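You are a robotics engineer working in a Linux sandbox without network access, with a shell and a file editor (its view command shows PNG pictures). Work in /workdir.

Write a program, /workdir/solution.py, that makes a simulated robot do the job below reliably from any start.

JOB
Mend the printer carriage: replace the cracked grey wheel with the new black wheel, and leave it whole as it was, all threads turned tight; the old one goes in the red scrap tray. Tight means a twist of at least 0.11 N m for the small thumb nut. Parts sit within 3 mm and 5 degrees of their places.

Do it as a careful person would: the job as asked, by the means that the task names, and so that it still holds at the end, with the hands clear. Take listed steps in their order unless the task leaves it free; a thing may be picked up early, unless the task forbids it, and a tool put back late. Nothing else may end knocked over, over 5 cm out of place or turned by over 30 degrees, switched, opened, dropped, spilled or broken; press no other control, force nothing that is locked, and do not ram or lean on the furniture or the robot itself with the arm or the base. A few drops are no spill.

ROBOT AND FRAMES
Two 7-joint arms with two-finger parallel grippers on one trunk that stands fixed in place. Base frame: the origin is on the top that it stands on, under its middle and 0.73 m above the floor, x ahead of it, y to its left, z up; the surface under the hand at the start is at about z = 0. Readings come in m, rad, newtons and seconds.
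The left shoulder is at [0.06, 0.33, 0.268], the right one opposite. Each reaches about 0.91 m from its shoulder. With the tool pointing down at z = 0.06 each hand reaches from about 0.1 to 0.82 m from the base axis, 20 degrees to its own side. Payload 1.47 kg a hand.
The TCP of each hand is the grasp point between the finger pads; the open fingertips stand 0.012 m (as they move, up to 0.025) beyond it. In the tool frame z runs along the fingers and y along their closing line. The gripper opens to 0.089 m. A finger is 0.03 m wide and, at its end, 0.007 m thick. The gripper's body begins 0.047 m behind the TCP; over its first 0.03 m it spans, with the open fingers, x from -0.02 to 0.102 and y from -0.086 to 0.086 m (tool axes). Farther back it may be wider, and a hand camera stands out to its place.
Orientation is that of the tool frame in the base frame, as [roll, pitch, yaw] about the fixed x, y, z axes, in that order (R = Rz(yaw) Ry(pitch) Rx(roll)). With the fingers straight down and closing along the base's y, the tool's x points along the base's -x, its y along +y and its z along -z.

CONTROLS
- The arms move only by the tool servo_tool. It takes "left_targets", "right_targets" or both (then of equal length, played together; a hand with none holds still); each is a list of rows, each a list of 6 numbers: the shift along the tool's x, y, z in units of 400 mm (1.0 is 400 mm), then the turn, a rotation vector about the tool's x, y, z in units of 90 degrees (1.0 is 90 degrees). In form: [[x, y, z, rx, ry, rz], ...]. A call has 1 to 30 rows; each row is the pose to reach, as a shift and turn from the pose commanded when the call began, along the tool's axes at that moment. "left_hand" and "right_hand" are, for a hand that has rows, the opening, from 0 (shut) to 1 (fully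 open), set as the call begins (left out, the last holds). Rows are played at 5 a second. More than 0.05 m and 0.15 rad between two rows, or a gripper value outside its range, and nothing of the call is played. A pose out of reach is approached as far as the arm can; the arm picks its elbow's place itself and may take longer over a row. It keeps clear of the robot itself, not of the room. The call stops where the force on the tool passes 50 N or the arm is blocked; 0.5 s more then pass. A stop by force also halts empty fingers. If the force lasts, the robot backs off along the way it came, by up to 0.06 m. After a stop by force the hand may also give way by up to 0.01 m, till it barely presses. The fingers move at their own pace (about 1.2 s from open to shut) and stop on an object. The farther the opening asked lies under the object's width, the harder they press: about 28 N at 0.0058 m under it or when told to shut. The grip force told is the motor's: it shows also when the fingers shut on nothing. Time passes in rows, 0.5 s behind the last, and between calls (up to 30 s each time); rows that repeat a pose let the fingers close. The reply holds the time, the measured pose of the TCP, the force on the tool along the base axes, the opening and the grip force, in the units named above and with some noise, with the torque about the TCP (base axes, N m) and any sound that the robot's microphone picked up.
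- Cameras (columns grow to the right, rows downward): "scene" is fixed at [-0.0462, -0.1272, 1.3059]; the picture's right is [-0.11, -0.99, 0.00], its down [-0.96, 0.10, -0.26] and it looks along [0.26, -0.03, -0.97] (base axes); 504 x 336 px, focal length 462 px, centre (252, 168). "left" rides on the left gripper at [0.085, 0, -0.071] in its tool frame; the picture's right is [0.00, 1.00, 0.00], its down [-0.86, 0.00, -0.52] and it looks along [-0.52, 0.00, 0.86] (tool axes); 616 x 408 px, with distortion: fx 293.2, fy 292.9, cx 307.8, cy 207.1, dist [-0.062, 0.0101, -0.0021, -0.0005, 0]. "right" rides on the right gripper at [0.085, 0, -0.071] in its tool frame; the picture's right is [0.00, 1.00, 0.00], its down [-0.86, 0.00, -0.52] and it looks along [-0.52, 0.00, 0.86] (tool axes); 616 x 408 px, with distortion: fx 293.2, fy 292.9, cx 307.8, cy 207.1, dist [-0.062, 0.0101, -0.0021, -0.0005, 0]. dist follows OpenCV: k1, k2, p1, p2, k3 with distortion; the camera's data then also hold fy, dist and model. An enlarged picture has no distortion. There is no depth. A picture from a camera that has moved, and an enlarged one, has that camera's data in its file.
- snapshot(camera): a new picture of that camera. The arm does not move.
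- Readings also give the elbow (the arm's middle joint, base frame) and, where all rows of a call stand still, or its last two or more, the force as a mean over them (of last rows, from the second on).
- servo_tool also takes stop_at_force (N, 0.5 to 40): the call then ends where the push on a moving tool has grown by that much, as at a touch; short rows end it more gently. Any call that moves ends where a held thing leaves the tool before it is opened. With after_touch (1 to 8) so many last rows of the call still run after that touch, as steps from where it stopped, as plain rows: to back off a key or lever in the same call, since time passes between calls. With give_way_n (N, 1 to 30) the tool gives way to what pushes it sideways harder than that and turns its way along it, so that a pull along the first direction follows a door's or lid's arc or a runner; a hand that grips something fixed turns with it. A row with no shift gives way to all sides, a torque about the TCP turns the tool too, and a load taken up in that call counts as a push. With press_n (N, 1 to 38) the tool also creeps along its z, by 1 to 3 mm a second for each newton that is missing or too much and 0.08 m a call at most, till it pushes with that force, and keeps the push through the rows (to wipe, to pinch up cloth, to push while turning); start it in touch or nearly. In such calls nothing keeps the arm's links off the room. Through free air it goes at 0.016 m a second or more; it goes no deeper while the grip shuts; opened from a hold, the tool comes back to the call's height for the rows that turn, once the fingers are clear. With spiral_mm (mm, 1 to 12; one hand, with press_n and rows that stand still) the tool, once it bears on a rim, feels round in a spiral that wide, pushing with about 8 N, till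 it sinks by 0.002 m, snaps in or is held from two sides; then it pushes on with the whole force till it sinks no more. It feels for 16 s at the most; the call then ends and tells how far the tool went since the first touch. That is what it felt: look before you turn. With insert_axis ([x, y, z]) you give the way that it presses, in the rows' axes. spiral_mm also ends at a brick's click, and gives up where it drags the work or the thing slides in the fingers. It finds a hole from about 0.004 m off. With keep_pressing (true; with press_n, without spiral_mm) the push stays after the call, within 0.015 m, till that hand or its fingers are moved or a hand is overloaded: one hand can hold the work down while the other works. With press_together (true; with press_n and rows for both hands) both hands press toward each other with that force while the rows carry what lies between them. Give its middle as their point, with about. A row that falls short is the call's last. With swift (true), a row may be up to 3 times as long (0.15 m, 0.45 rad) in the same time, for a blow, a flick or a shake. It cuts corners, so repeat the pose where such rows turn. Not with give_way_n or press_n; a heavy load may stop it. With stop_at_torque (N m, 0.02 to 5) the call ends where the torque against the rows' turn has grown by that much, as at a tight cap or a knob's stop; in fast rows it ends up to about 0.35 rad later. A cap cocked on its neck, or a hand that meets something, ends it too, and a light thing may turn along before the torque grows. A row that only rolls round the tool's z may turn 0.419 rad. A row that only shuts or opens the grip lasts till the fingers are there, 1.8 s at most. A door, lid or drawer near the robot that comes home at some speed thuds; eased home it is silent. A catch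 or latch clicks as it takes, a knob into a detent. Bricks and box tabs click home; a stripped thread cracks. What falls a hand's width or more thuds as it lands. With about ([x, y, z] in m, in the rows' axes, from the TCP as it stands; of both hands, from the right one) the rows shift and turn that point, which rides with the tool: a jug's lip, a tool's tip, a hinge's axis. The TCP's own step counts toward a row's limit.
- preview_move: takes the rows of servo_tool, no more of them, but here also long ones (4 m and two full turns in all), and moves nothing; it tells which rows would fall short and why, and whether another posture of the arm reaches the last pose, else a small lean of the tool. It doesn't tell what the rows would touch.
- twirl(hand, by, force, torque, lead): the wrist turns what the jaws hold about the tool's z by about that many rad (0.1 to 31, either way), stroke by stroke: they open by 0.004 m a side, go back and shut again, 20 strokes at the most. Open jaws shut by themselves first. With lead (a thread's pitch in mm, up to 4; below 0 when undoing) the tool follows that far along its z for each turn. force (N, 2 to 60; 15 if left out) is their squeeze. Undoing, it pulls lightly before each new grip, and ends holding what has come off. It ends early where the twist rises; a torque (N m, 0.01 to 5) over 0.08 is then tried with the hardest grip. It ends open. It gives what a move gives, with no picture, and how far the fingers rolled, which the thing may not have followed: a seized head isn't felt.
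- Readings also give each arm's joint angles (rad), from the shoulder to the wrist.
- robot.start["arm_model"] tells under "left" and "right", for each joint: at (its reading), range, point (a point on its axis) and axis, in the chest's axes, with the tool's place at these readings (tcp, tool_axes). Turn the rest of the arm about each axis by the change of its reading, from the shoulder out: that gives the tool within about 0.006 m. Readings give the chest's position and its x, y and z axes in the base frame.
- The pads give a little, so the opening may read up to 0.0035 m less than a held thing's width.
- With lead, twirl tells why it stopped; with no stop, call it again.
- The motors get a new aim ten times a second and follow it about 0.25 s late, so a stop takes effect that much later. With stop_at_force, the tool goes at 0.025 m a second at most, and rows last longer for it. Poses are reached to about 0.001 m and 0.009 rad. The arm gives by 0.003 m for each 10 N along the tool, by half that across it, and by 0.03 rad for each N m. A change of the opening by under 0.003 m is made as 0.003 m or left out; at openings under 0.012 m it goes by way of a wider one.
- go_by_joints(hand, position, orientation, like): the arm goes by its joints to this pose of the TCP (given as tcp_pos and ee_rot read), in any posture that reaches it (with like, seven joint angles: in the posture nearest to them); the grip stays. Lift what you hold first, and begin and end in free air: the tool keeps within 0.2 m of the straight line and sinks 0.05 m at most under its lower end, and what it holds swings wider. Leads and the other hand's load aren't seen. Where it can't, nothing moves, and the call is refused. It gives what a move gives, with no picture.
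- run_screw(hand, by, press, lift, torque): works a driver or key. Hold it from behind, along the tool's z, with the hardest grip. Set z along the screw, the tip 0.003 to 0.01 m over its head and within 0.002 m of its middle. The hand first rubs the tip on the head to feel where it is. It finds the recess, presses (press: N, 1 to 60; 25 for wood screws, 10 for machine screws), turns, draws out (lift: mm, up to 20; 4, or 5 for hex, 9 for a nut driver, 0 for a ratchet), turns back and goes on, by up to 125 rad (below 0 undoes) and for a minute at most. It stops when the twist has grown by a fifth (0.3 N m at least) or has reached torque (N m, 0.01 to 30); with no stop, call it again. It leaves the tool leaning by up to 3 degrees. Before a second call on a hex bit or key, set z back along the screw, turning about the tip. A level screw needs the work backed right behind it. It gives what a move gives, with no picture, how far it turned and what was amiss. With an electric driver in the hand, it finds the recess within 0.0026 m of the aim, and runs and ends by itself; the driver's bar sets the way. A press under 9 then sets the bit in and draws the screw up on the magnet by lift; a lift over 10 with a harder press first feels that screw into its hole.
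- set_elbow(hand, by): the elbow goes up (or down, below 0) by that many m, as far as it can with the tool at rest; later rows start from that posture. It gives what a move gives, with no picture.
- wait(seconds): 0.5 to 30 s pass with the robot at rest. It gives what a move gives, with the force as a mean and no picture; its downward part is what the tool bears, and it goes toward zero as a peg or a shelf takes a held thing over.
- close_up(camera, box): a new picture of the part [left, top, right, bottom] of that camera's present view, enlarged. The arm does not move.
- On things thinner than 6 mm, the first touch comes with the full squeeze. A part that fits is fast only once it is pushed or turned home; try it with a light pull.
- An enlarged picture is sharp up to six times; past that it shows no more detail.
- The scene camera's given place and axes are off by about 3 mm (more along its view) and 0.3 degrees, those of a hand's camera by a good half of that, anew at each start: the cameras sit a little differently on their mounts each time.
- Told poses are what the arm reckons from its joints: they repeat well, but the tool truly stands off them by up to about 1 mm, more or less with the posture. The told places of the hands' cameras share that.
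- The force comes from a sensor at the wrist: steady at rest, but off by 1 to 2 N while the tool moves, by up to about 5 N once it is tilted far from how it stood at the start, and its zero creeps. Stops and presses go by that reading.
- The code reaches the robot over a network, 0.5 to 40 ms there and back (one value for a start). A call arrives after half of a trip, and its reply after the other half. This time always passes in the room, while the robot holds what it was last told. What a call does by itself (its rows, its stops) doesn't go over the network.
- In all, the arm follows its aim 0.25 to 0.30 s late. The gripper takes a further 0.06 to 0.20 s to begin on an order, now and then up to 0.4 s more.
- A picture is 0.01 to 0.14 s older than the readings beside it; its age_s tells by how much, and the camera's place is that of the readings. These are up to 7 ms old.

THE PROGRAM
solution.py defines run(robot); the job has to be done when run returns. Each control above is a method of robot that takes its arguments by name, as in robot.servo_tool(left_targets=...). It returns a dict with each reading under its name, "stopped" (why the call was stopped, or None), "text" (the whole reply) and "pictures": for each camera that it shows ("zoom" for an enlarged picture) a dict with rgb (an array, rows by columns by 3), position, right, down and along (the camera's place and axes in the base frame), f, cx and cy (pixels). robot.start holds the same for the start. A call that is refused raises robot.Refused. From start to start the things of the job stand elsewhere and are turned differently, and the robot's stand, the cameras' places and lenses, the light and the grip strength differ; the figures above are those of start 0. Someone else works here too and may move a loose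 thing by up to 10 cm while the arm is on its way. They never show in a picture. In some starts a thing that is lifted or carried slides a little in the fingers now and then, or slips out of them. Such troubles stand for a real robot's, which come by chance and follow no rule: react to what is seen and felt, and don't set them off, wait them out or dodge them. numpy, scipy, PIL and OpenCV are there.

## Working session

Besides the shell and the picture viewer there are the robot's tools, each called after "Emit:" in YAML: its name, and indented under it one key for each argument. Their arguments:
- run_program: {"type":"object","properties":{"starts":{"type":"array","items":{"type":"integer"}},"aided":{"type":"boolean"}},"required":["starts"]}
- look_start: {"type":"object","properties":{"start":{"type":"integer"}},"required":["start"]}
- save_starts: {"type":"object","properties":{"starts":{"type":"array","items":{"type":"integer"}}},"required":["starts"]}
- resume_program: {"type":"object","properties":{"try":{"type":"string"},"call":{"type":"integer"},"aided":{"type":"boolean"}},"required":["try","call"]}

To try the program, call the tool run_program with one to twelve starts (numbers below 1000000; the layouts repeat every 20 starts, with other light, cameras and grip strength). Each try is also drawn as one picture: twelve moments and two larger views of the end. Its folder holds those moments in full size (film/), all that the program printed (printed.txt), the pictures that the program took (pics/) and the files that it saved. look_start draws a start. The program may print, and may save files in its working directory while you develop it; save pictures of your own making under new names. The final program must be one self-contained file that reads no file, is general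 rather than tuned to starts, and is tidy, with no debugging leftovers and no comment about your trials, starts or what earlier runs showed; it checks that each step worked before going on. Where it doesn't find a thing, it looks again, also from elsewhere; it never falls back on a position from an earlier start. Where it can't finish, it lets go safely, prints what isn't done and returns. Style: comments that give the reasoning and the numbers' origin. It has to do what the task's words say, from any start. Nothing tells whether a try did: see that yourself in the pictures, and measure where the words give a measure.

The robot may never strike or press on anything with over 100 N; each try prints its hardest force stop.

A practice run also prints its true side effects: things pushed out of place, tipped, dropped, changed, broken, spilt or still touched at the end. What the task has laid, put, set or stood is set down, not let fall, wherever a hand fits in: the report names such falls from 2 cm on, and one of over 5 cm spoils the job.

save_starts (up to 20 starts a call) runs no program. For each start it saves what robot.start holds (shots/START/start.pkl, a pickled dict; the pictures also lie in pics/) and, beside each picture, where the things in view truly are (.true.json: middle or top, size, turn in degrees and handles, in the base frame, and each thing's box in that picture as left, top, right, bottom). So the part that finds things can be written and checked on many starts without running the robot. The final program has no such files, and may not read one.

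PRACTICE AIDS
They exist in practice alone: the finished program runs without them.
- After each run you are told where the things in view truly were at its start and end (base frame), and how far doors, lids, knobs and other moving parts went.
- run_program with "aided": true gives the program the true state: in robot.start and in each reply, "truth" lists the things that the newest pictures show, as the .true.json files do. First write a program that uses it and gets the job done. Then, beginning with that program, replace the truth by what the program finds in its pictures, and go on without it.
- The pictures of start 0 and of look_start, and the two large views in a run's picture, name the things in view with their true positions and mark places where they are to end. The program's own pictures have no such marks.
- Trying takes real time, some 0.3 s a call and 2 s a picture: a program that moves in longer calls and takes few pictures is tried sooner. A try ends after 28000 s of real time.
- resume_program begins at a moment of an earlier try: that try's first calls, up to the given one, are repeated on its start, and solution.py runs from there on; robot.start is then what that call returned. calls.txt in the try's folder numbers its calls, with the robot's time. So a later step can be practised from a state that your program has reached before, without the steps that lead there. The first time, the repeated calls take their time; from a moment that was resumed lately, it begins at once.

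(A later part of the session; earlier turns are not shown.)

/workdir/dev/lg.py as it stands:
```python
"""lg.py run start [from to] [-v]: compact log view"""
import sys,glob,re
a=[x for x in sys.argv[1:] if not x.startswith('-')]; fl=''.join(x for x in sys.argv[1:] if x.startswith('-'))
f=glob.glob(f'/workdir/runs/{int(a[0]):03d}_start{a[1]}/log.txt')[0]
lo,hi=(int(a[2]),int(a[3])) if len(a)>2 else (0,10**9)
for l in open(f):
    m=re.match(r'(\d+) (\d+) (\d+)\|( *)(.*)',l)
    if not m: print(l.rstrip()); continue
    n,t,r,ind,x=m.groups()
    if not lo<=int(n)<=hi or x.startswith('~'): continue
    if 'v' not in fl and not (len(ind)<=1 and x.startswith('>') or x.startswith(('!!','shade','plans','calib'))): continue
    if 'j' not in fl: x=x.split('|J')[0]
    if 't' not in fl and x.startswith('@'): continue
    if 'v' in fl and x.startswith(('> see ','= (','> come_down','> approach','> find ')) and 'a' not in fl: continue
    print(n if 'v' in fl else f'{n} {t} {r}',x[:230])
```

```bash
cd /workdir; python dev/lg.py 20 24 378 426 -v -t | sed -E 's/wh [0-9,/-]+ //g; s/ tr .*//; s/nu [0-9,/-]+ //g' | cut -c1-150 | grep -v ' s 0.[0-4]' | grep -E 'fit|@|!!|stopped|> '; python dev/lg.py 20 34 574 649 -v | grep -E '# tw|> come' | cut -c1-190 | sed 's/by=0.5 force=15 torque=0.165 lead=0.8//' | awk '{print $1,$6,$7,$9,$11,$15,$16,$17,$18,$19}' | tr '\n' ';'
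```

```text
378 > grab  back plate [ 0.2138 -0.0228 -0.0015  0.      0.      0.527 ]
380 # se l n=2 P 205.4,-8.5,66.3 -60 F -0.2,0.3,-0.2 T -0.01 w 0.0108 stopped in row 2 (left hand): the held thing left the tool; the commanded pose i
380 !! the back plate slipped out of the fingers
380 > let_go 
383 > put_on  back plate
383 > fetch  back plate left <1>
386 @ clos l he 279,-257,44/28 pl 211,-19,6/30 GW 404,-101,9/40
386 fit 285.4,-266.0,-0.2 27.6 d 0.0,-0.3,-0.0,0.0,0.0,0.4 s 0.95
386 fit 285.5,-265.9,-0.2 27.7 d 0.0,-0.2,-0.0,0.0,0.0,2.3 s 0.53
389 @ snap l he 279,-257,44/28 pl 211,-19,6/30 GW 404,-101,9/40
391 @ snap l he 279,-257,44/28 pl 211,-19,6/30 GW 404,-101,9/40
393 @ snap l he 279,-257,44/28 pl 211,-19,6/30 GW 404,-101,9/40
393 > try_places  back plate <3>
396 @ clos l he 279,-257,44/28 pl 211,-19,6/30 GW 404,-101,9/40
396 fit 221.8,-37.1,0.0 30.0 d -1.2,-0.1,0.0,0.0,0.0,-34.5 s 0.92
396 > pick_up  back plate <1>
399 @ clos l he 279,-257,44/28 pl 211,-19,6/30 GW 404,-101,9/40
399 fit 222.3,-37.4,0.0 30.0 d 0.4,-0.3,0.0,0.0,0.0,0.3 s 0.87
403 > grab  back plate [ 0.2223 -0.0374  0.      0.      0.      0.5244]
405 > thread_on  back plate 0.0640
408 @ clos l he 279,-257,44/28 pl 259,-216,147/28 GW 404,-101,9/40
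408 fit 284.9,-266.0,-0.2 27.6 d -0.6,-0.0,-0.0,0.0,0.0,-0.2 s 0.89
412 > see_in_hand 
413 @ clos l he 279,-257,44/28 pl 274,-247,106/28 GW 404,-101,9/40
413 fit 285.5,-265.8,100.7 27.4 d 0.5,0.5,0.2,6.4,1.4,-8.7 s 0.63
417 # se l force=4.0 n=4 P 276.9,-252.2,92.5 -62 F -0.5,0.6,0.5 T 0.01 w 0.0168 stopped in row 4 (left hand): the force on the tool changed by as much
418 > let_go 
424 @ clos l he 279,-257,44/28 pl 274,-248,70/28 GW 404,-101,9/40
424 fit 285.1,-265.8,-0.2 27.7 d 0.2,0.3,-0.0,0.0,0.0,1.7 s 0.91
424 > see_on_stud  back plate
426 @ clos l he 279,-257,44/28 pl 274,-248,70/28 GW 404,-101,9/40
426 fit 284.9,-265.7,63.8 27.7 d -0.2,0.1,0.0,0.0,0.0,0.0 s 0.87
426 fit 285.0,-265.9,64.1 27.7 d -0.1,-0.1,0.0,0.0,0.0,0.0 s 0.92
426 > put_on  thumb nut 1
426 > fetch  thumb nut 1 left <2>
426 > pick_up  thumb nut 1 <2>
426 !! the left hand can't get at the thumb nut 1
426 > let_go 
426 > put_on  thumb nut 1
426 > fetch  thumb nut 1 left <2>
426 > pick_up  thumb nut 1 <2>
426 !! the left hand can't get at the thumb nut 1
426 > let_go 
426 > survey 
595 183.2,-114.6,105.0 -168 0.1,0.9,-1.5 0.02 rolled: 0.506 strokes: 1 ;599 183.4,-115.0,105.1 -168 -0.1,1.2,-1.5 0.01 rolled: 0.506 strokes: 1 ;603 183.6,-114.7,105.2 -168 0.2,0.8,-1.6 0.0 rolled: 0.506 strokes: 1 ;605 183.5,-114.6,104.8 -168 0.3,0.9,-1.6 0.01 rolled: 0.506 strokes: 1 ;607 183.2,-114.7,104.1 -168 0.3,0.8,-1.5 0.01 rolled: 0.506 strokes: 1 ;610 183.4,-114.9,104.6 -168 0.4,0.9,-1.4 0.01 rolled: 0.506 strokes: 1 ;612 183.2,-114.8,104.5 -172 0.4,1.0,-1.5 0.01 rolled: 0.349 strokes: 2 stopped:;621 234.7,-116.1,104.7 -104 0.2,0.7,-1.4 0.02 rolled: 0.506 strokes: 1 ;623 234.7,-116.2,104.5 -104 -0.1,0.7,-1.4 0.01 rolled: 0.506 strokes: 1 ;625 234.8,-116.9,104.8 -104 0.2,0.8,-1.6 0.01 rolled: 0.506 strokes: 1 ;627 234.4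,-116.6,104.7 -105 0.3,0.8,-1.5 0.03 rolled: 0.506 strokes: 1 ;629 234.7,-116.5,105.6 -104 0.2,0.8,-2.1 0.01 rolled: 0.506 strokes: 1 ;632 234.7,-116.4,104.0 -89 0.4,0.9,-1.4 0.01 rolled: 0.017 strokes: 2 stopped:;640 203.9,-162.8,104.9 -49 0.4,0.8,-1.7 0.02 rolled: 0.262 strokes: 2 stopped:;
```

```bash
cd /workdir; ls; wc -l src/*; ls runs | tail -5; cat src/j_job.py
```

```text
dev
pics
runs
shots
solution.py
src
start0
    13 src/a_head.py
   129 src/b_geom.py
   131 src/c_room.py
    84 src/d_parts.py
   291 src/e_survey.py
   210 src/f_fit.py
   291 src/g_arm.py
   105 src/h_plan.py
   251 src/i_bench.py
   520 src/j_job.py
  2025 total
019_start39
020_start24
020_start30
020_start34
020_start36

# ----------------------------------------------------------------------------
# The job. Each step begins from the state that the bench is in, so a step that failed can be run again.
# ----------------------------------------------------------------------------

RUN_GRIP, RUN_OPEN = 0.020, 0.028  # short jaw moves for running a nut; they still squeeze it with 20 N
TIGHT = 0.165  # N m: half as much again as the 0.11 asked for


class Job(Bench):
    def __init__(self, robot):
        super().__init__(robot)
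        self.worker = None   # the arm that takes the carriage apart
        self.holding = None  # the plan by which the other arm is at the carriage
        self.home = None     # where the carriage stood before it was touched
        self.loose, self.tight = [], []

    def steps(self):
        """(what it is for, how it is done), in the order of the leaflet's assembly, backward and then forward."""
        steps = [("find the carriage, the new wheel and the tray", self.find_all), ("break the nuts loose", self.loosen)]
        steps += [(f"take off the {part.name}", functools.partial(self.take_off, part)) for part in (*self.nuts, self.plate)]
        steps += [("tell the cracked wheel from the others", self.pick_out_old), ("scrap the cracked wheel", self.scrap)]
        steps += [(f"put on the {part.name}", functools.partial(self.put_on, part)) for part in (self.new, self.plate, *self.nuts)]
        return steps + [("turn the nuts tight", self.tighten), ("put the carriage back in its place", self.go_home),
                        ("see that the cracked wheel is in the tray", self.scrap)]

    def find_all(self):
        for arm in self.arms:
            arm.move(at(arm.position, max(arm.position[2], HIGH_Z)))
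        for _ in range(3):
            self.survey()
            if not self.missing():
                return
        raise Stuck(f"the {self.missing()[0].name} is nowhere to be seen")

    # ---- picking up and setting down

    def grasps(self, arm, thing, pose, sides=(1, -1), style=UPRIGHT):
        """The clear tool poses for taking a thing at a pose; its neighbours on the carriage leave room all round."""
        if thing is self.plate:  # the fingers can only move away from its bar
            sides = [side for side in sides if side * style[1] >= 0]
        poses = [tool_pose(p, thing.grasp(side, style)) for p in thing.spun(pose) for side in sides[:1 if thing.round else 2]]
        return arm.clear_poses(poses, thing.opening, [thing, self.carriage] if pose[2] > 0.04 else [thing])

    def grab(self, thing, pose):
        arm = self.arm
        arm.grip(thing.width - SQUEEZE)
        if not -0.004 < arm.width - thing.width < 0.003:
            raise Stuck(f"the fingers didn't shut on the {thing.name}")
        # The jaws have drawn it to their middle.
        origin, axes = grasp_of(pose, arm.position, arm.frame)
        arm.carry(thing, arm.load_pose((origin - [0, (origin + axes @ thing.pinch)[1], 0], axes)))

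    def pick_up(self, thing, sides=(1, -1), styles=(UPRIGHT,)):
        def poses():
            return (pose for style in styles for pose in self.grasps(self.arm, thing, thing.pose, sides, style))

        position, frame = self.approach(thing, poses, thing.opening)
        self.come_down(position, frame, thing, 0.035)
        self.grab(thing, thing.pose)
        self.arm.move(position + 0.01 * UP - 0.03 * frame[:, 2])

    def fetch(self, thing, arm, sides=(1, -1)):
        """Gets a thing from the table into an arm's upright hand; by way of a better place if it lies awkwardly."""
        self.find(thing)
        if thing.pose is not None and not self.grasps(arm, thing, thing.pose, sides):
            self.room.allow_for(placed(thing.pose, thing.pinch), thing.width / 2)
            for style, helper in itertools.product(STYLES, (arm, arm.other)):
                if self.grasps(helper, thing, thing.pose, style=style):
                    self.employ(helper)
                    self.pick_up(thing, styles=(style, *STYLES))
                    self.park(arm, sides)
                    break
        self.employ(arm)
        if thing.pose is not None:
            self.pick_up(thing, sides)

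    def set_down(self, xy, level, thing=None):
        """Lowers the load, level, till it bears on what is at this height; lets go, and draws back."""
        arm, part = self.arm, self.arm.load
        margin = 0.004 if self.see_in_hand() else 0.015
        position, frame = tool_pose(upright_pose(xy, level + margin, arm.load_pose()[5]), arm.grasp)
        arm.move(position, frame, stop_at_force=6)
        if not arm.feel_down(margin + 0.005):
            raise Stuck(f"there is nothing to bear the {part.name}")
        pose, arm.load = arm.load_pose(), None
        part.pose = upright_pose(pose, np.clip(pose[2], level - 0.0015, level + 0.0015), pose[5])
        arm.grip(part.opening)
        arm.shift(-0.04 * arm.frame[:, 2])

    def park(self, taker=None, sides=(1, -1)):
        """Sets the load down on bare table near the carriage, where `taker` can pick it up again."""
        arm, part = self.arm, self.arm.load
        middle = (part.corners().min(0) + part.corners().max(0)) / 2 * [1, 1, 0]
        radius = np.linalg.norm((part.corners() - middle)[:, :2], axis=1).max()
        spots = np.array([(x, y, 0.008) for x in np.arange(0.12, 0.6, 0.02) for y in np.arange(-0.44, 0.45, 0.02)])
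        # The open fingers reach 0.032 m from their middle, and need to pass by the neighbours.
        spots = spots[(self.room.gap_to(spots) > radius + 0.032) & ~on_robot(spots[:, :2], self.feet, radius + 0.12)]
        near = arm.position if self.carriage.pose is None else self.carriage.pose
        spots = spots[np.argsort(np.linalg.norm(spots[:, :2] - near[:2], axis=1) + 0.3 * np.abs(spots[:, 0] - 0.3))]

        def goals():
            for spot in spots[:60]:
                poses = [upright_pose(spot - rot_z(yaw) @ middle, 0.0, yaw) for yaw in ALL_ROUND]
                for position, frame in arm.clear_poses([tool_pose(p, arm.grasp) for p in poses], part.opening)[:3]:
                    pose = upright_pose(position + frame @ arm.grasp[0], 0.0, yaw_of(frame @ arm.grasp[1]))
                    if self.grasps(taker or arm, part, pose, sides):
                        yield position + 0.035 * UP, frame

        if not arm.travel(goals()):
            raise Stuck(f"there is no free place for the {part.name}")
        self.set_down(arm.load_pose(), 0.0)

    # ---- the carriage as a whole

    def route(self, target):
        """(arm, side of its grasp, poses) for carrying the carriage low over the table to a pose, or None."""
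        carriage, start = self.carriage, self.carriage.pose
        change = np.r_[(target - start)[:2], 0, 0, 0, wrap(target[5] - start[5])]
        across = np.array([-change[1], change[0], 0, 0, 0, 0])
        shell = np.array(list(itertools.product(*(np.linspace(a, b, 5) for a, b in zip(*carriage.blocks[0])))))
        for bend in (0, 1, -1, 2, -2) if np.linalg.norm(across) > 0.06 else (0,):  # straight, else in a bow
            way = [start + k * change + bend * k * (1 - k) * across for k in np.linspace(0, 1, 9)]
            gaps = [self.room.gap_to(placed(pose, shell), [carriage]).min() for pose in way]
            if min(gaps) < min(0.01, gaps[0], max(gaps[-1], 0)) - 0.002:
                continue
            for arm, side in itertools.product((self.arm, self.arm.other), (1, -1)):
                poses = [tool_pose(pose, carriage.grasp(side)) for pose in way]
                if all(arm.clear_poses([pose], FULL_OPEN, [carriage], 0.07) for pose in poses):
                    if np.ptp([arm.kinematics.inverse(*pose)[6] for pose in poses]) < np.pi:
                        return arm, side, way
        return None

    def shift(self, arm, side, way):
        """Carries the carriage along a route, 0.003 m over the table."""
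        carriage = self.carriage
        self.employ(arm)
        self.calibrate()
        position, frame = self.approach(carriage, lambda: [tool_pose(carriage.pose, carriage.grasp(side))], FULL_OPEN)
        if not same_place(carriage.pose, way[0], 0.015, 0.15):
            raise Stuck("the carriage was moved")
        self.home = carriage.pose if self.home is None else self.home
        self.come_down(position, frame, carriage, 0.06)
        self.grab(carriage, carriage.pose)
        stops = [arm.aim, (position + 0.004 * UP, frame)]
        stops += [tool_pose(upright_pose(pose, arm.table_z + 0.004, pose[5]), arm.grasp) for pose in way[1:]]
        if arm.follow([pose for a, b in zip(stops, stops[1:]) for pose in line(*a, *b, 0.01)], stop_at_force=8):
            raise Stuck("the carriage met something")
        self.let_go()

    def go_home(self):
        """Back to where it stood, or as near as the things round that place allow."""
        self.find(self.carriage)
        self.look_at_carriage()
        if same_place(self.carriage.pose, self.home, 0.015, 0.2):
            return
        near = [self.home, *itertools.takewhile(lambda p: same_place(p, self.home, 0.04, 0.4), nearby_poses(self.home, 0.015, 0.17))]
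        route = next(filter(None, map(self.route, near)), None)
        if route:
            self.shift(*route)
            self.look_at_carriage()
        if not same_place(self.carriage.pose, self.home, 0.04, 0.45):
            raise Stuck("the carriage isn't back in its place")

    def plans(self, pose):
        """Plans for holding the carriage at a pose. An arm that also gets at the wheel and the tray is the better worker."""
        plans = []
        for arm in self.arms:
            bonus = 0.002 * arm.calibrated + 0.002 * sum(
                arm.kinematics.inverse(at(thing.pose, GRIP_RISE), tool_frame(0)) is not None
                for thing in (self.new, self.tray) if thing.pose is not None)
            plans += [(plan.merit + bonus, plan) for plan in plan_holds(arm, self.carriage, pose)]
        return [plan for _, plan in sorted(plans, key=lambda item: -item[0])]

    def make_room(self):
        """Shifts the carriage to the nearest pose at which both hands get at it, with room to spare."""
        for pose in nearby_poses(self.carriage.pose, 0.05, 0.5):
            clear = self.room.gap_to(placed(pose, self.carriage.corners()), [self.carriage]).min() > 0.015
            route = self.route(pose) if clear and not on_robot(pose[None, :2], self.feet, 0.15)[0] else None
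            if route and any(plan.gap > 0.007 for plan in self.plans(pose)):
                return self.shift(*route)
        raise Stuck("there is no place where both hands get at the carriage")

    def hold(self):
        """One hand pinches the deck: alone, the carriage spins at 0.05 N m, well under what a tight nut takes."""
        self.look_at_carriage()
        plans = self.plans(self.carriage.pose)
        if not plans:
            self.make_room()
            self.look_at_carriage()
            plans = self.plans(self.carriage.pose)
        planned = self.carriage.pose
        for plan in plans:
            worker, holder = plan.worker, plan.worker.other
            self.employ(worker)
            self.calibrate()
            holder.grip(FULL_OPEN)
            if worker.rest() and holder.jump([stops[::-1] + [plan.before] for stops in holder.stops_above(plan.before)]):
                break
        else:
            raise Stuck("no hand has a clear way to hold the carriage")
        self.holding, self.worker = plan, worker
        self.over_nut(self.nuts[0], 0.0)
        if not same_place(self.carriage.pose, planned, 0.008, 0.08):
            raise Stuck("the carriage was moved")
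        self.home = self.carriage.pose if self.home is None else self.home
        position, frame, width = hold_pose(self.carriage.pose, plan.side, plan.slope)
        holder.settle(backed_off(position, frame), frame, stop_at_force=8)
        holder.settle(position, frame, stop_at_force=6)
        holder.grip(width - SQUEEZE)
        if not -0.004 < holder.width - width < 0.003:
            raise Stuck("the fingers didn't shut on the deck")

    def let_go(self):
        """Brings the hands clear: empty jaws open and draw back, and a hand at the deck goes to rest."""
        arm = self.arm
        if arm.load is self.carriage:
            arm.feel_down(0.008)
            pose, arm.load = arm.load_pose(), None
            self.carriage.pose = upright_pose(pose, arm.table_z, pose[5])
        if arm.position[2] < CARRY_Z - 0.01:
            if not arm.load and arm.width < FULL_OPEN - 0.002:
                arm.grip(arm.width + 0.012 if arm.width > 0.04 else max(arm.width, 0.034))
            arm.shift(-0.02 * arm.frame[:, 2])
            arm.move(at(arm.position, max(arm.position[2], CARRY_Z)))
        if self.holding:
            holder = self.holding.worker.other
            if not holder.other.rest():
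                holder.other.move(at(holder.other.position, 0.3))
            holder.grip(FULL_OPEN)
            holder.move(*holder.kinematics.forward(self.holding.before)[:2], step=0.012)
            self.holding = None
            self.employ(holder.other)

    # ---- nuts

    def over_nut(self, nut, roll):
        """The pose for wrenching a nut, `roll` from the middle of the room that the holding hand leaves."""
        def poses():
            yaw = self.carriage.pose[5] + self.holding.yaws[nut.stud] - roll
            return [(self.on_stud(nut)[:3] + GRIP_RISE * UP, tool_frame(yaw))]

        return self.approach(self.carriage, poses, NUT_OPEN)

    def loosen(self):
        self.hold()
        for nut in (nut for nut in self.nuts if nut not in self.loose):
            position, frame = self.over_nut(nut, WRENCH_ROLL / 2)
            self.come_down(position, frame, self.carriage)
            for _ in range(4):
                self.arm.twirl(-0.5, 60, 0.5)
                self.arm.settle(position, frame, NUT_OPEN)
                # The fingers may have slipped round a nut that stayed tight; a loose one turns with 0.02 N m.
                self.arm.grip(RUN_GRIP)
                stiff = self.arm.roll(-0.5, step=0.1, stop_at_torque=0.06)
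                self.arm.grip(NUT_OPEN)
                if not stiff:
                    self.loose.append(nut)
                    break
                self.arm.settle(position, frame)
            else:
                raise Stuck(f"the {nut.name} doesn't come loose")
        self.let_go()

    def tighten(self):
        self.hold()
        for nut in (nut for nut in self.nuts if nut not in self.tight):
            position, frame = self.over_nut(nut, -WRENCH_ROLL / 2)
            self.come_down(position, frame, self.carriage)
            for _ in range(16):  # over a turn, in case the running ended early
                if "rose to the torque asked for" in self.arm.twirl(0.5, 15, TIGHT):
                    self.tight.append(nut)
                    break
                self.arm.settle(position, frame, NUT_OPEN)
            else:
                raise Stuck(f"the {nut.name} doesn't get tight")
        self.let_go()

    def free_rolls(self, nut, seed=None):
        """The working arm's stances over a nut, and the first and last of those that it can roll through."""
        stances, other = rolled_stances(self.arm.kinematics, self.on_stud(nut, 0), seed), self.arm.other.stance()
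        first, last = free_stroke([min(self.room.gap(s, [self.carriage]), s.gap_to_arm(other)) for s in stances])
        if ROLLS[last] - ROLLS[first] < 1.0:
            raise Stuck(f"there is no room to turn the {nut.name}")
        return stances, first, last

    def mid_stroke(self, nut, foot):
        """Tool poses on a nut, from the middle of its free roll outward."""
        stances, first, last = self.free_rolls(nut)
        order = sorted(range(first, last + 1, 3), key=lambda k: abs(2 * k - first - last))
        return [(self.on_stud(nut, foot)[:3] + GRIP_RISE * UP, stances[k].frame) for k in order]

    def run_nut(self, nut, angle, sink, step=0.4, **options):
        """Runs the nut between the jaws along its thread, in strokes as long as the wrist allows; ends gripping it.

        Each stroke presses down by `sink`, which makes the carriage stand firmer. Tells whether one was stopped.
        """
        arm, sense = self.arm, np.sign(angle)
        _, first, last = self.free_rolls(nut, arm.joints)
        now, (begin, end) = arm.joints[6] * arm.kinematics.roll_sense, ROLLS[[first, last]][::int(sense)]
        angle, pressed = abs(angle), 0.0
        while angle > 0.05:
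            if (end - now) * sense < min(angle, 0.5):
                back = min(abs(end - begin), angle) - (end - now) * sense
                if arm.roll(-sense * back, RUN_OPEN, -pressed):
                    raise Stuck(f"the {arm.name} hand met something")
                now, pressed = now - sense * back, 0.0
            turn = min(angle, (end - now) * sense, 26 * step)
            if arm.roll(sense * turn, RUN_GRIP, sink - pressed, LEAD, step, **options):
                return True
            now, angle, pressed = now + sense * turn, angle - turn, sink
            nut.foot = float(np.clip(nut.foot - sense * turn * LEAD, NUT_SEAT, NUT_FREE))
        return False

    def unscrew(self, nut):
        arm = self.arm
        position, frame = self.approach(self.carriage, lambda: self.mid_stroke(nut, nut.foot), NUT_OPEN)
        self.come_down(position, frame, self.carriage)
        empty, angle = arm.bearing(), (NUT_FREE - nut.foot) / LEAD + 3.0
        for _ in range(4):
            if self.run_nut(nut, -angle, 0.0004):
                raise Stuck(f"the {arm.name} hand met something")
            # Pulled up, a nut that is still on its thread tips the 3 N carriage; a free one weighs 0.4 N.
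            arm.rows([[0, 0, -0.002, 0, 0, 0]])
            free = arm.bearing() > empty - 1.1
            if free:
                self.grab(nut, upright_pose(arm.position, arm.position[2] - GRIP_RISE))
                return self.draw_off(empty)
            arm.rows([[0, 0, 0.0016, 0, 0, 0]])
            angle = 2 * np.pi
        raise Stuck(f"the {nut.name} doesn't come off its thread")

    def screw_down(self, nut):
        """Runs a nut down till it is snug. The jaws are round it."""
        # Where the thread takes hold is known to 2 rad or so; from there on, slow rows keep the late stop small.
        self.run_nut(nut, (nut.foot - NUT_SEAT) / LEAD - 3.0, 0.0004) if nut.foot > NUT_SEAT + 3.5 * LEAD else None
        self.run_nut(nut, 12.0, 0.0012, 0.1, stop_at_torque=0.04)
        self.arm.grip(NUT_OPEN)

    # ---- parts off and on

    def draw_off(self, empty):
        """Lifts the load off its stud, and makes sure that the carriage stays behind."""
        arm = self.arm
        start, rise = arm.aim[0], STUD_TOP + 0.006 - arm.load_pose()[2]
        for up in (0.004, rise):
            arm.move(start + up * UP, step=0.004)
            if arm.bearing() < empty - 1.6:
                part, foot = arm.load, arm.load_pose()[2] - up
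                arm.move(start, step=0.002)
                arm.load, part.foot = None, foot
                raise Stuck(f"the {part.name} takes the carriage with it")
        arm.move(at(start, CARRY_Z))

    def lift_off(self, part):
        """Takes a part off the carriage, if it is on."""
        self.employ(self.worker)
        self.find(part)
        if part.foot is not None and part in self.nuts:
            self.unscrew(part)
        elif part.foot is not None:
            position, frame = self.approach(self.carriage, lambda: self.grasps(self.arm, part, self.on_stud(part)), part.opening)
            self.come_down(position, frame, self.carriage, 0.045)
            empty = self.arm.bearing()
            self.grab(part, self.on_stud(part))
            self.draw_off(empty)

    def take_off(self, part):
        self.lift_off(part)
        if self.arm.load:
            self.park()

    def pick_out_old(self):
        """The grey tyre is the lightest of the three."""
        self.look_at_carriage()
        view = self.arm.close_up(self.carriage.model, self.carriage.pose, 0.004)
        shades = [tyre_shade(view, upright_pose(spot, spot[2])) for spot in placed(self.carriage.pose, np.c_[STUDS, [WHEEL_SEAT] * 3])]
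        if max(shades) < 1.3 * np.median(shades):
            self.arm.roll(-np.copysign(1.2, self.arm.joints[6] * self.arm.kinematics.roll_sense))
            raise Stuck("no wheel looks greyer than the others")
        self.old.stud = self.new.stud = int(np.argmax(shades))

    def in_tray(self):
        """Looks whether the old wheel lies in the tray."""
        if self.old.pose is None or self.old.pose[2] < TRAY_FLOOR / 2 or not self.hover(self.old.pose, 0.16):
            return False
        self.see(self.old, self.old.pose)
        if self.old.pose is None:
            self.tray.pose, self.tray.last_seen = None, self.old.last_seen  # it may have been moved with the tray
            self.find(self.tray)
            self.find(self.old)
        return self.old.pose is not None and self.old.pose[2] > TRAY_FLOOR / 2

    def scrap(self):
        def poses(arm):
            return self.grasps(arm, self.old, upright_pose(self.tray.pose, TRAY_FLOOR))

        if self.old.foot is not None or self.old in self.missing():
            self.lift_off(self.old)
        if self.in_tray():
            return
        self.find(self.tray)
        arm = next((arm for arm in (self.arm, self.arm.other) if poses(arm)), self.arm)
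        if self.arm.load and arm is not self.arm:
            self.park(arm)
        if not arm.load:
            self.fetch(self.old, arm)
        position, frame = self.approach(self.tray, lambda: poses(arm), self.old.opening)
        if not arm.travel([(position + 0.04 * UP, frame)]):
            raise Stuck("there is no clear way into the tray")
        self.set_down(self.tray.pose, TRAY_FLOOR)
        if not self.in_tray():
            raise Stuck("the grey wheel isn't in the tray")

    def thread_on(self, part, foot):
        """Lowers the load over its stud till it bears at this height. The jaws stay shut."""
        arm = self.arm

        def poses():
            if part in self.nuts:
                return self.mid_stroke(part, foot)
            targets = [tool_pose(pose, arm.grasp) for pose in part.spun(self.on_stud(part, foot))]
            return arm.clear_poses(targets, part.opening, [self.carriage])

        _, frame = self.approach(self.carriage, poses, part.opening)
        yaw = yaw_of(frame @ arm.grasp[1]) if part.round else self.carriage.pose[5]
        self.come_down(*tool_pose(upright_pose(self.on_stud(part, 0), STUD_TOP + 0.012, yaw), arm.grasp), self.carriage, 0.0)
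        if not self.see_in_hand():
            raise Stuck(f"the {part.name} sits askew in the fingers")
        yaw = arm.load_pose()[5] if part.round else yaw
        above = self.on_stud(part, STUD_TOP + 0.002)
        # The chamfers find a stud from 0.001 m off; if it bears on the stud's end instead, try a ring of that size.
        for nudge in [np.zeros(3)] + [0.0012 * rot_z(k * np.pi / 3)[:, 0] for k in (0, 3, 1, 4, 2, 5)]:
            position, frame = tool_pose(upright_pose(above[:3] + nudge, above[2], yaw), arm.grasp)
            arm.settle(position, frame, stop_at_force=6)
            for force in (4.0, 10.0):
                height = arm.load_pose()[2] - self.carriage.pose[2]
                arm.feel_down(height - foot + 0.002, force)
                height = arm.load_pose()[2] - self.carriage.pose[2]
                if height < foot + 0.0018:
                    arm.load, part.foot = None, foot
                    return
                if height > STUD_TOP - 0.002:
                    break
            arm.move(position, frame, step=0.004)
        raise Stuck(f"the {part.name} doesn't go over its stud")

    def put_on(self, part):
        arm, is_nut = self.worker, part in self.nuts
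        if arm.load is part and not self.see_in_hand():
            self.park()
        if part.foot is not None and not is_nut:  # it has stuck on its way down
            self.lift_off(part)
        if part.foot is None and not arm.load:
            self.find(self.carriage)
            sides = [side for side in (1, -1) if self.grasps(arm, part, self.on_stud(part, part.seat), [side])]
            self.fetch(part, arm, sides or (1, -1))
        self.employ(arm)
        if arm.load:
            self.thread_on(part, NUT_FREE if is_nut else part.seat)
            origin, axes = arm.grasp
            # A nut that isn't on the wrist's axis would be dragged round in a circle; grip it anew.
            if not is_nut or np.hypot(*origin[:2]) > 0.0008 or axes[2, 2] > -0.9995:
                arm.grip(part.opening)
                if is_nut:
                    arm.settle(self.on_stud(part)[:3] + GRIP_RISE * UP, tool_frame(yaw_of(arm.frame)), stop_at_force=8)
        elif is_nut:
            self.come_down(*self.approach(self.carriage, lambda: self.mid_stroke(part, part.foot), NUT_OPEN), self.carriage)
        if is_nut:
            self.screw_down(part)
        self.let_go()
        self.look_at_carriage()
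        self.see_on_stud(part)
        if part.foot is None or part.foot > part.seat + (0.0015 if is_nut else 0.0025):
            part.last_seen = self.on_stud(part, 0)[:2]
            raise Stuck(f"the {part.name} isn't down on its seat")
        part.foot = part.seat

    # ---- the whole

    def attempt(self, step, tries=6):
        """Runs a step; after a mishap, clears the hands and runs it again."""
        for tried in range(tries):
            try:
                if tried:
                    self.let_go()
                if tried in (2, 4) and not any(arm.load for arm in self.arms):
                    self.survey()  # a shadow may have passed for an obstacle
                return step()
            except Stuck as trouble:
                print(f"Mishap: {trouble}.")
                if tried == tries - 1:
                    raise

    def clear_away(self):
        """Sets down what is held and brings both arms to rest, as far as that can be done."""
        def put_down():
            for arm in (arm for arm in self.arms if arm.load):
                self.employ(arm)
                self.park()

        for action in (self.let_go, put_down, self.let_go, self.arm.rest, self.arm.other.rest):
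            try:
                action()
            except Stuck as trouble:
                print(f"While clearing away: {trouble}.")


def run(robot):
    job = Job(robot)
    steps = job.steps()
    for done, (_, step) in enumerate(steps):
        try:
            job.attempt(step)
        except Stuck:
            print("Not done: " + "; ".join(purpose for purpose, _ in steps[done:]) + ".")
            break
    else:
        print("The new wheel is on, the nuts are tight, and the old wheel is in the tray.")
    job.clear_away()
```

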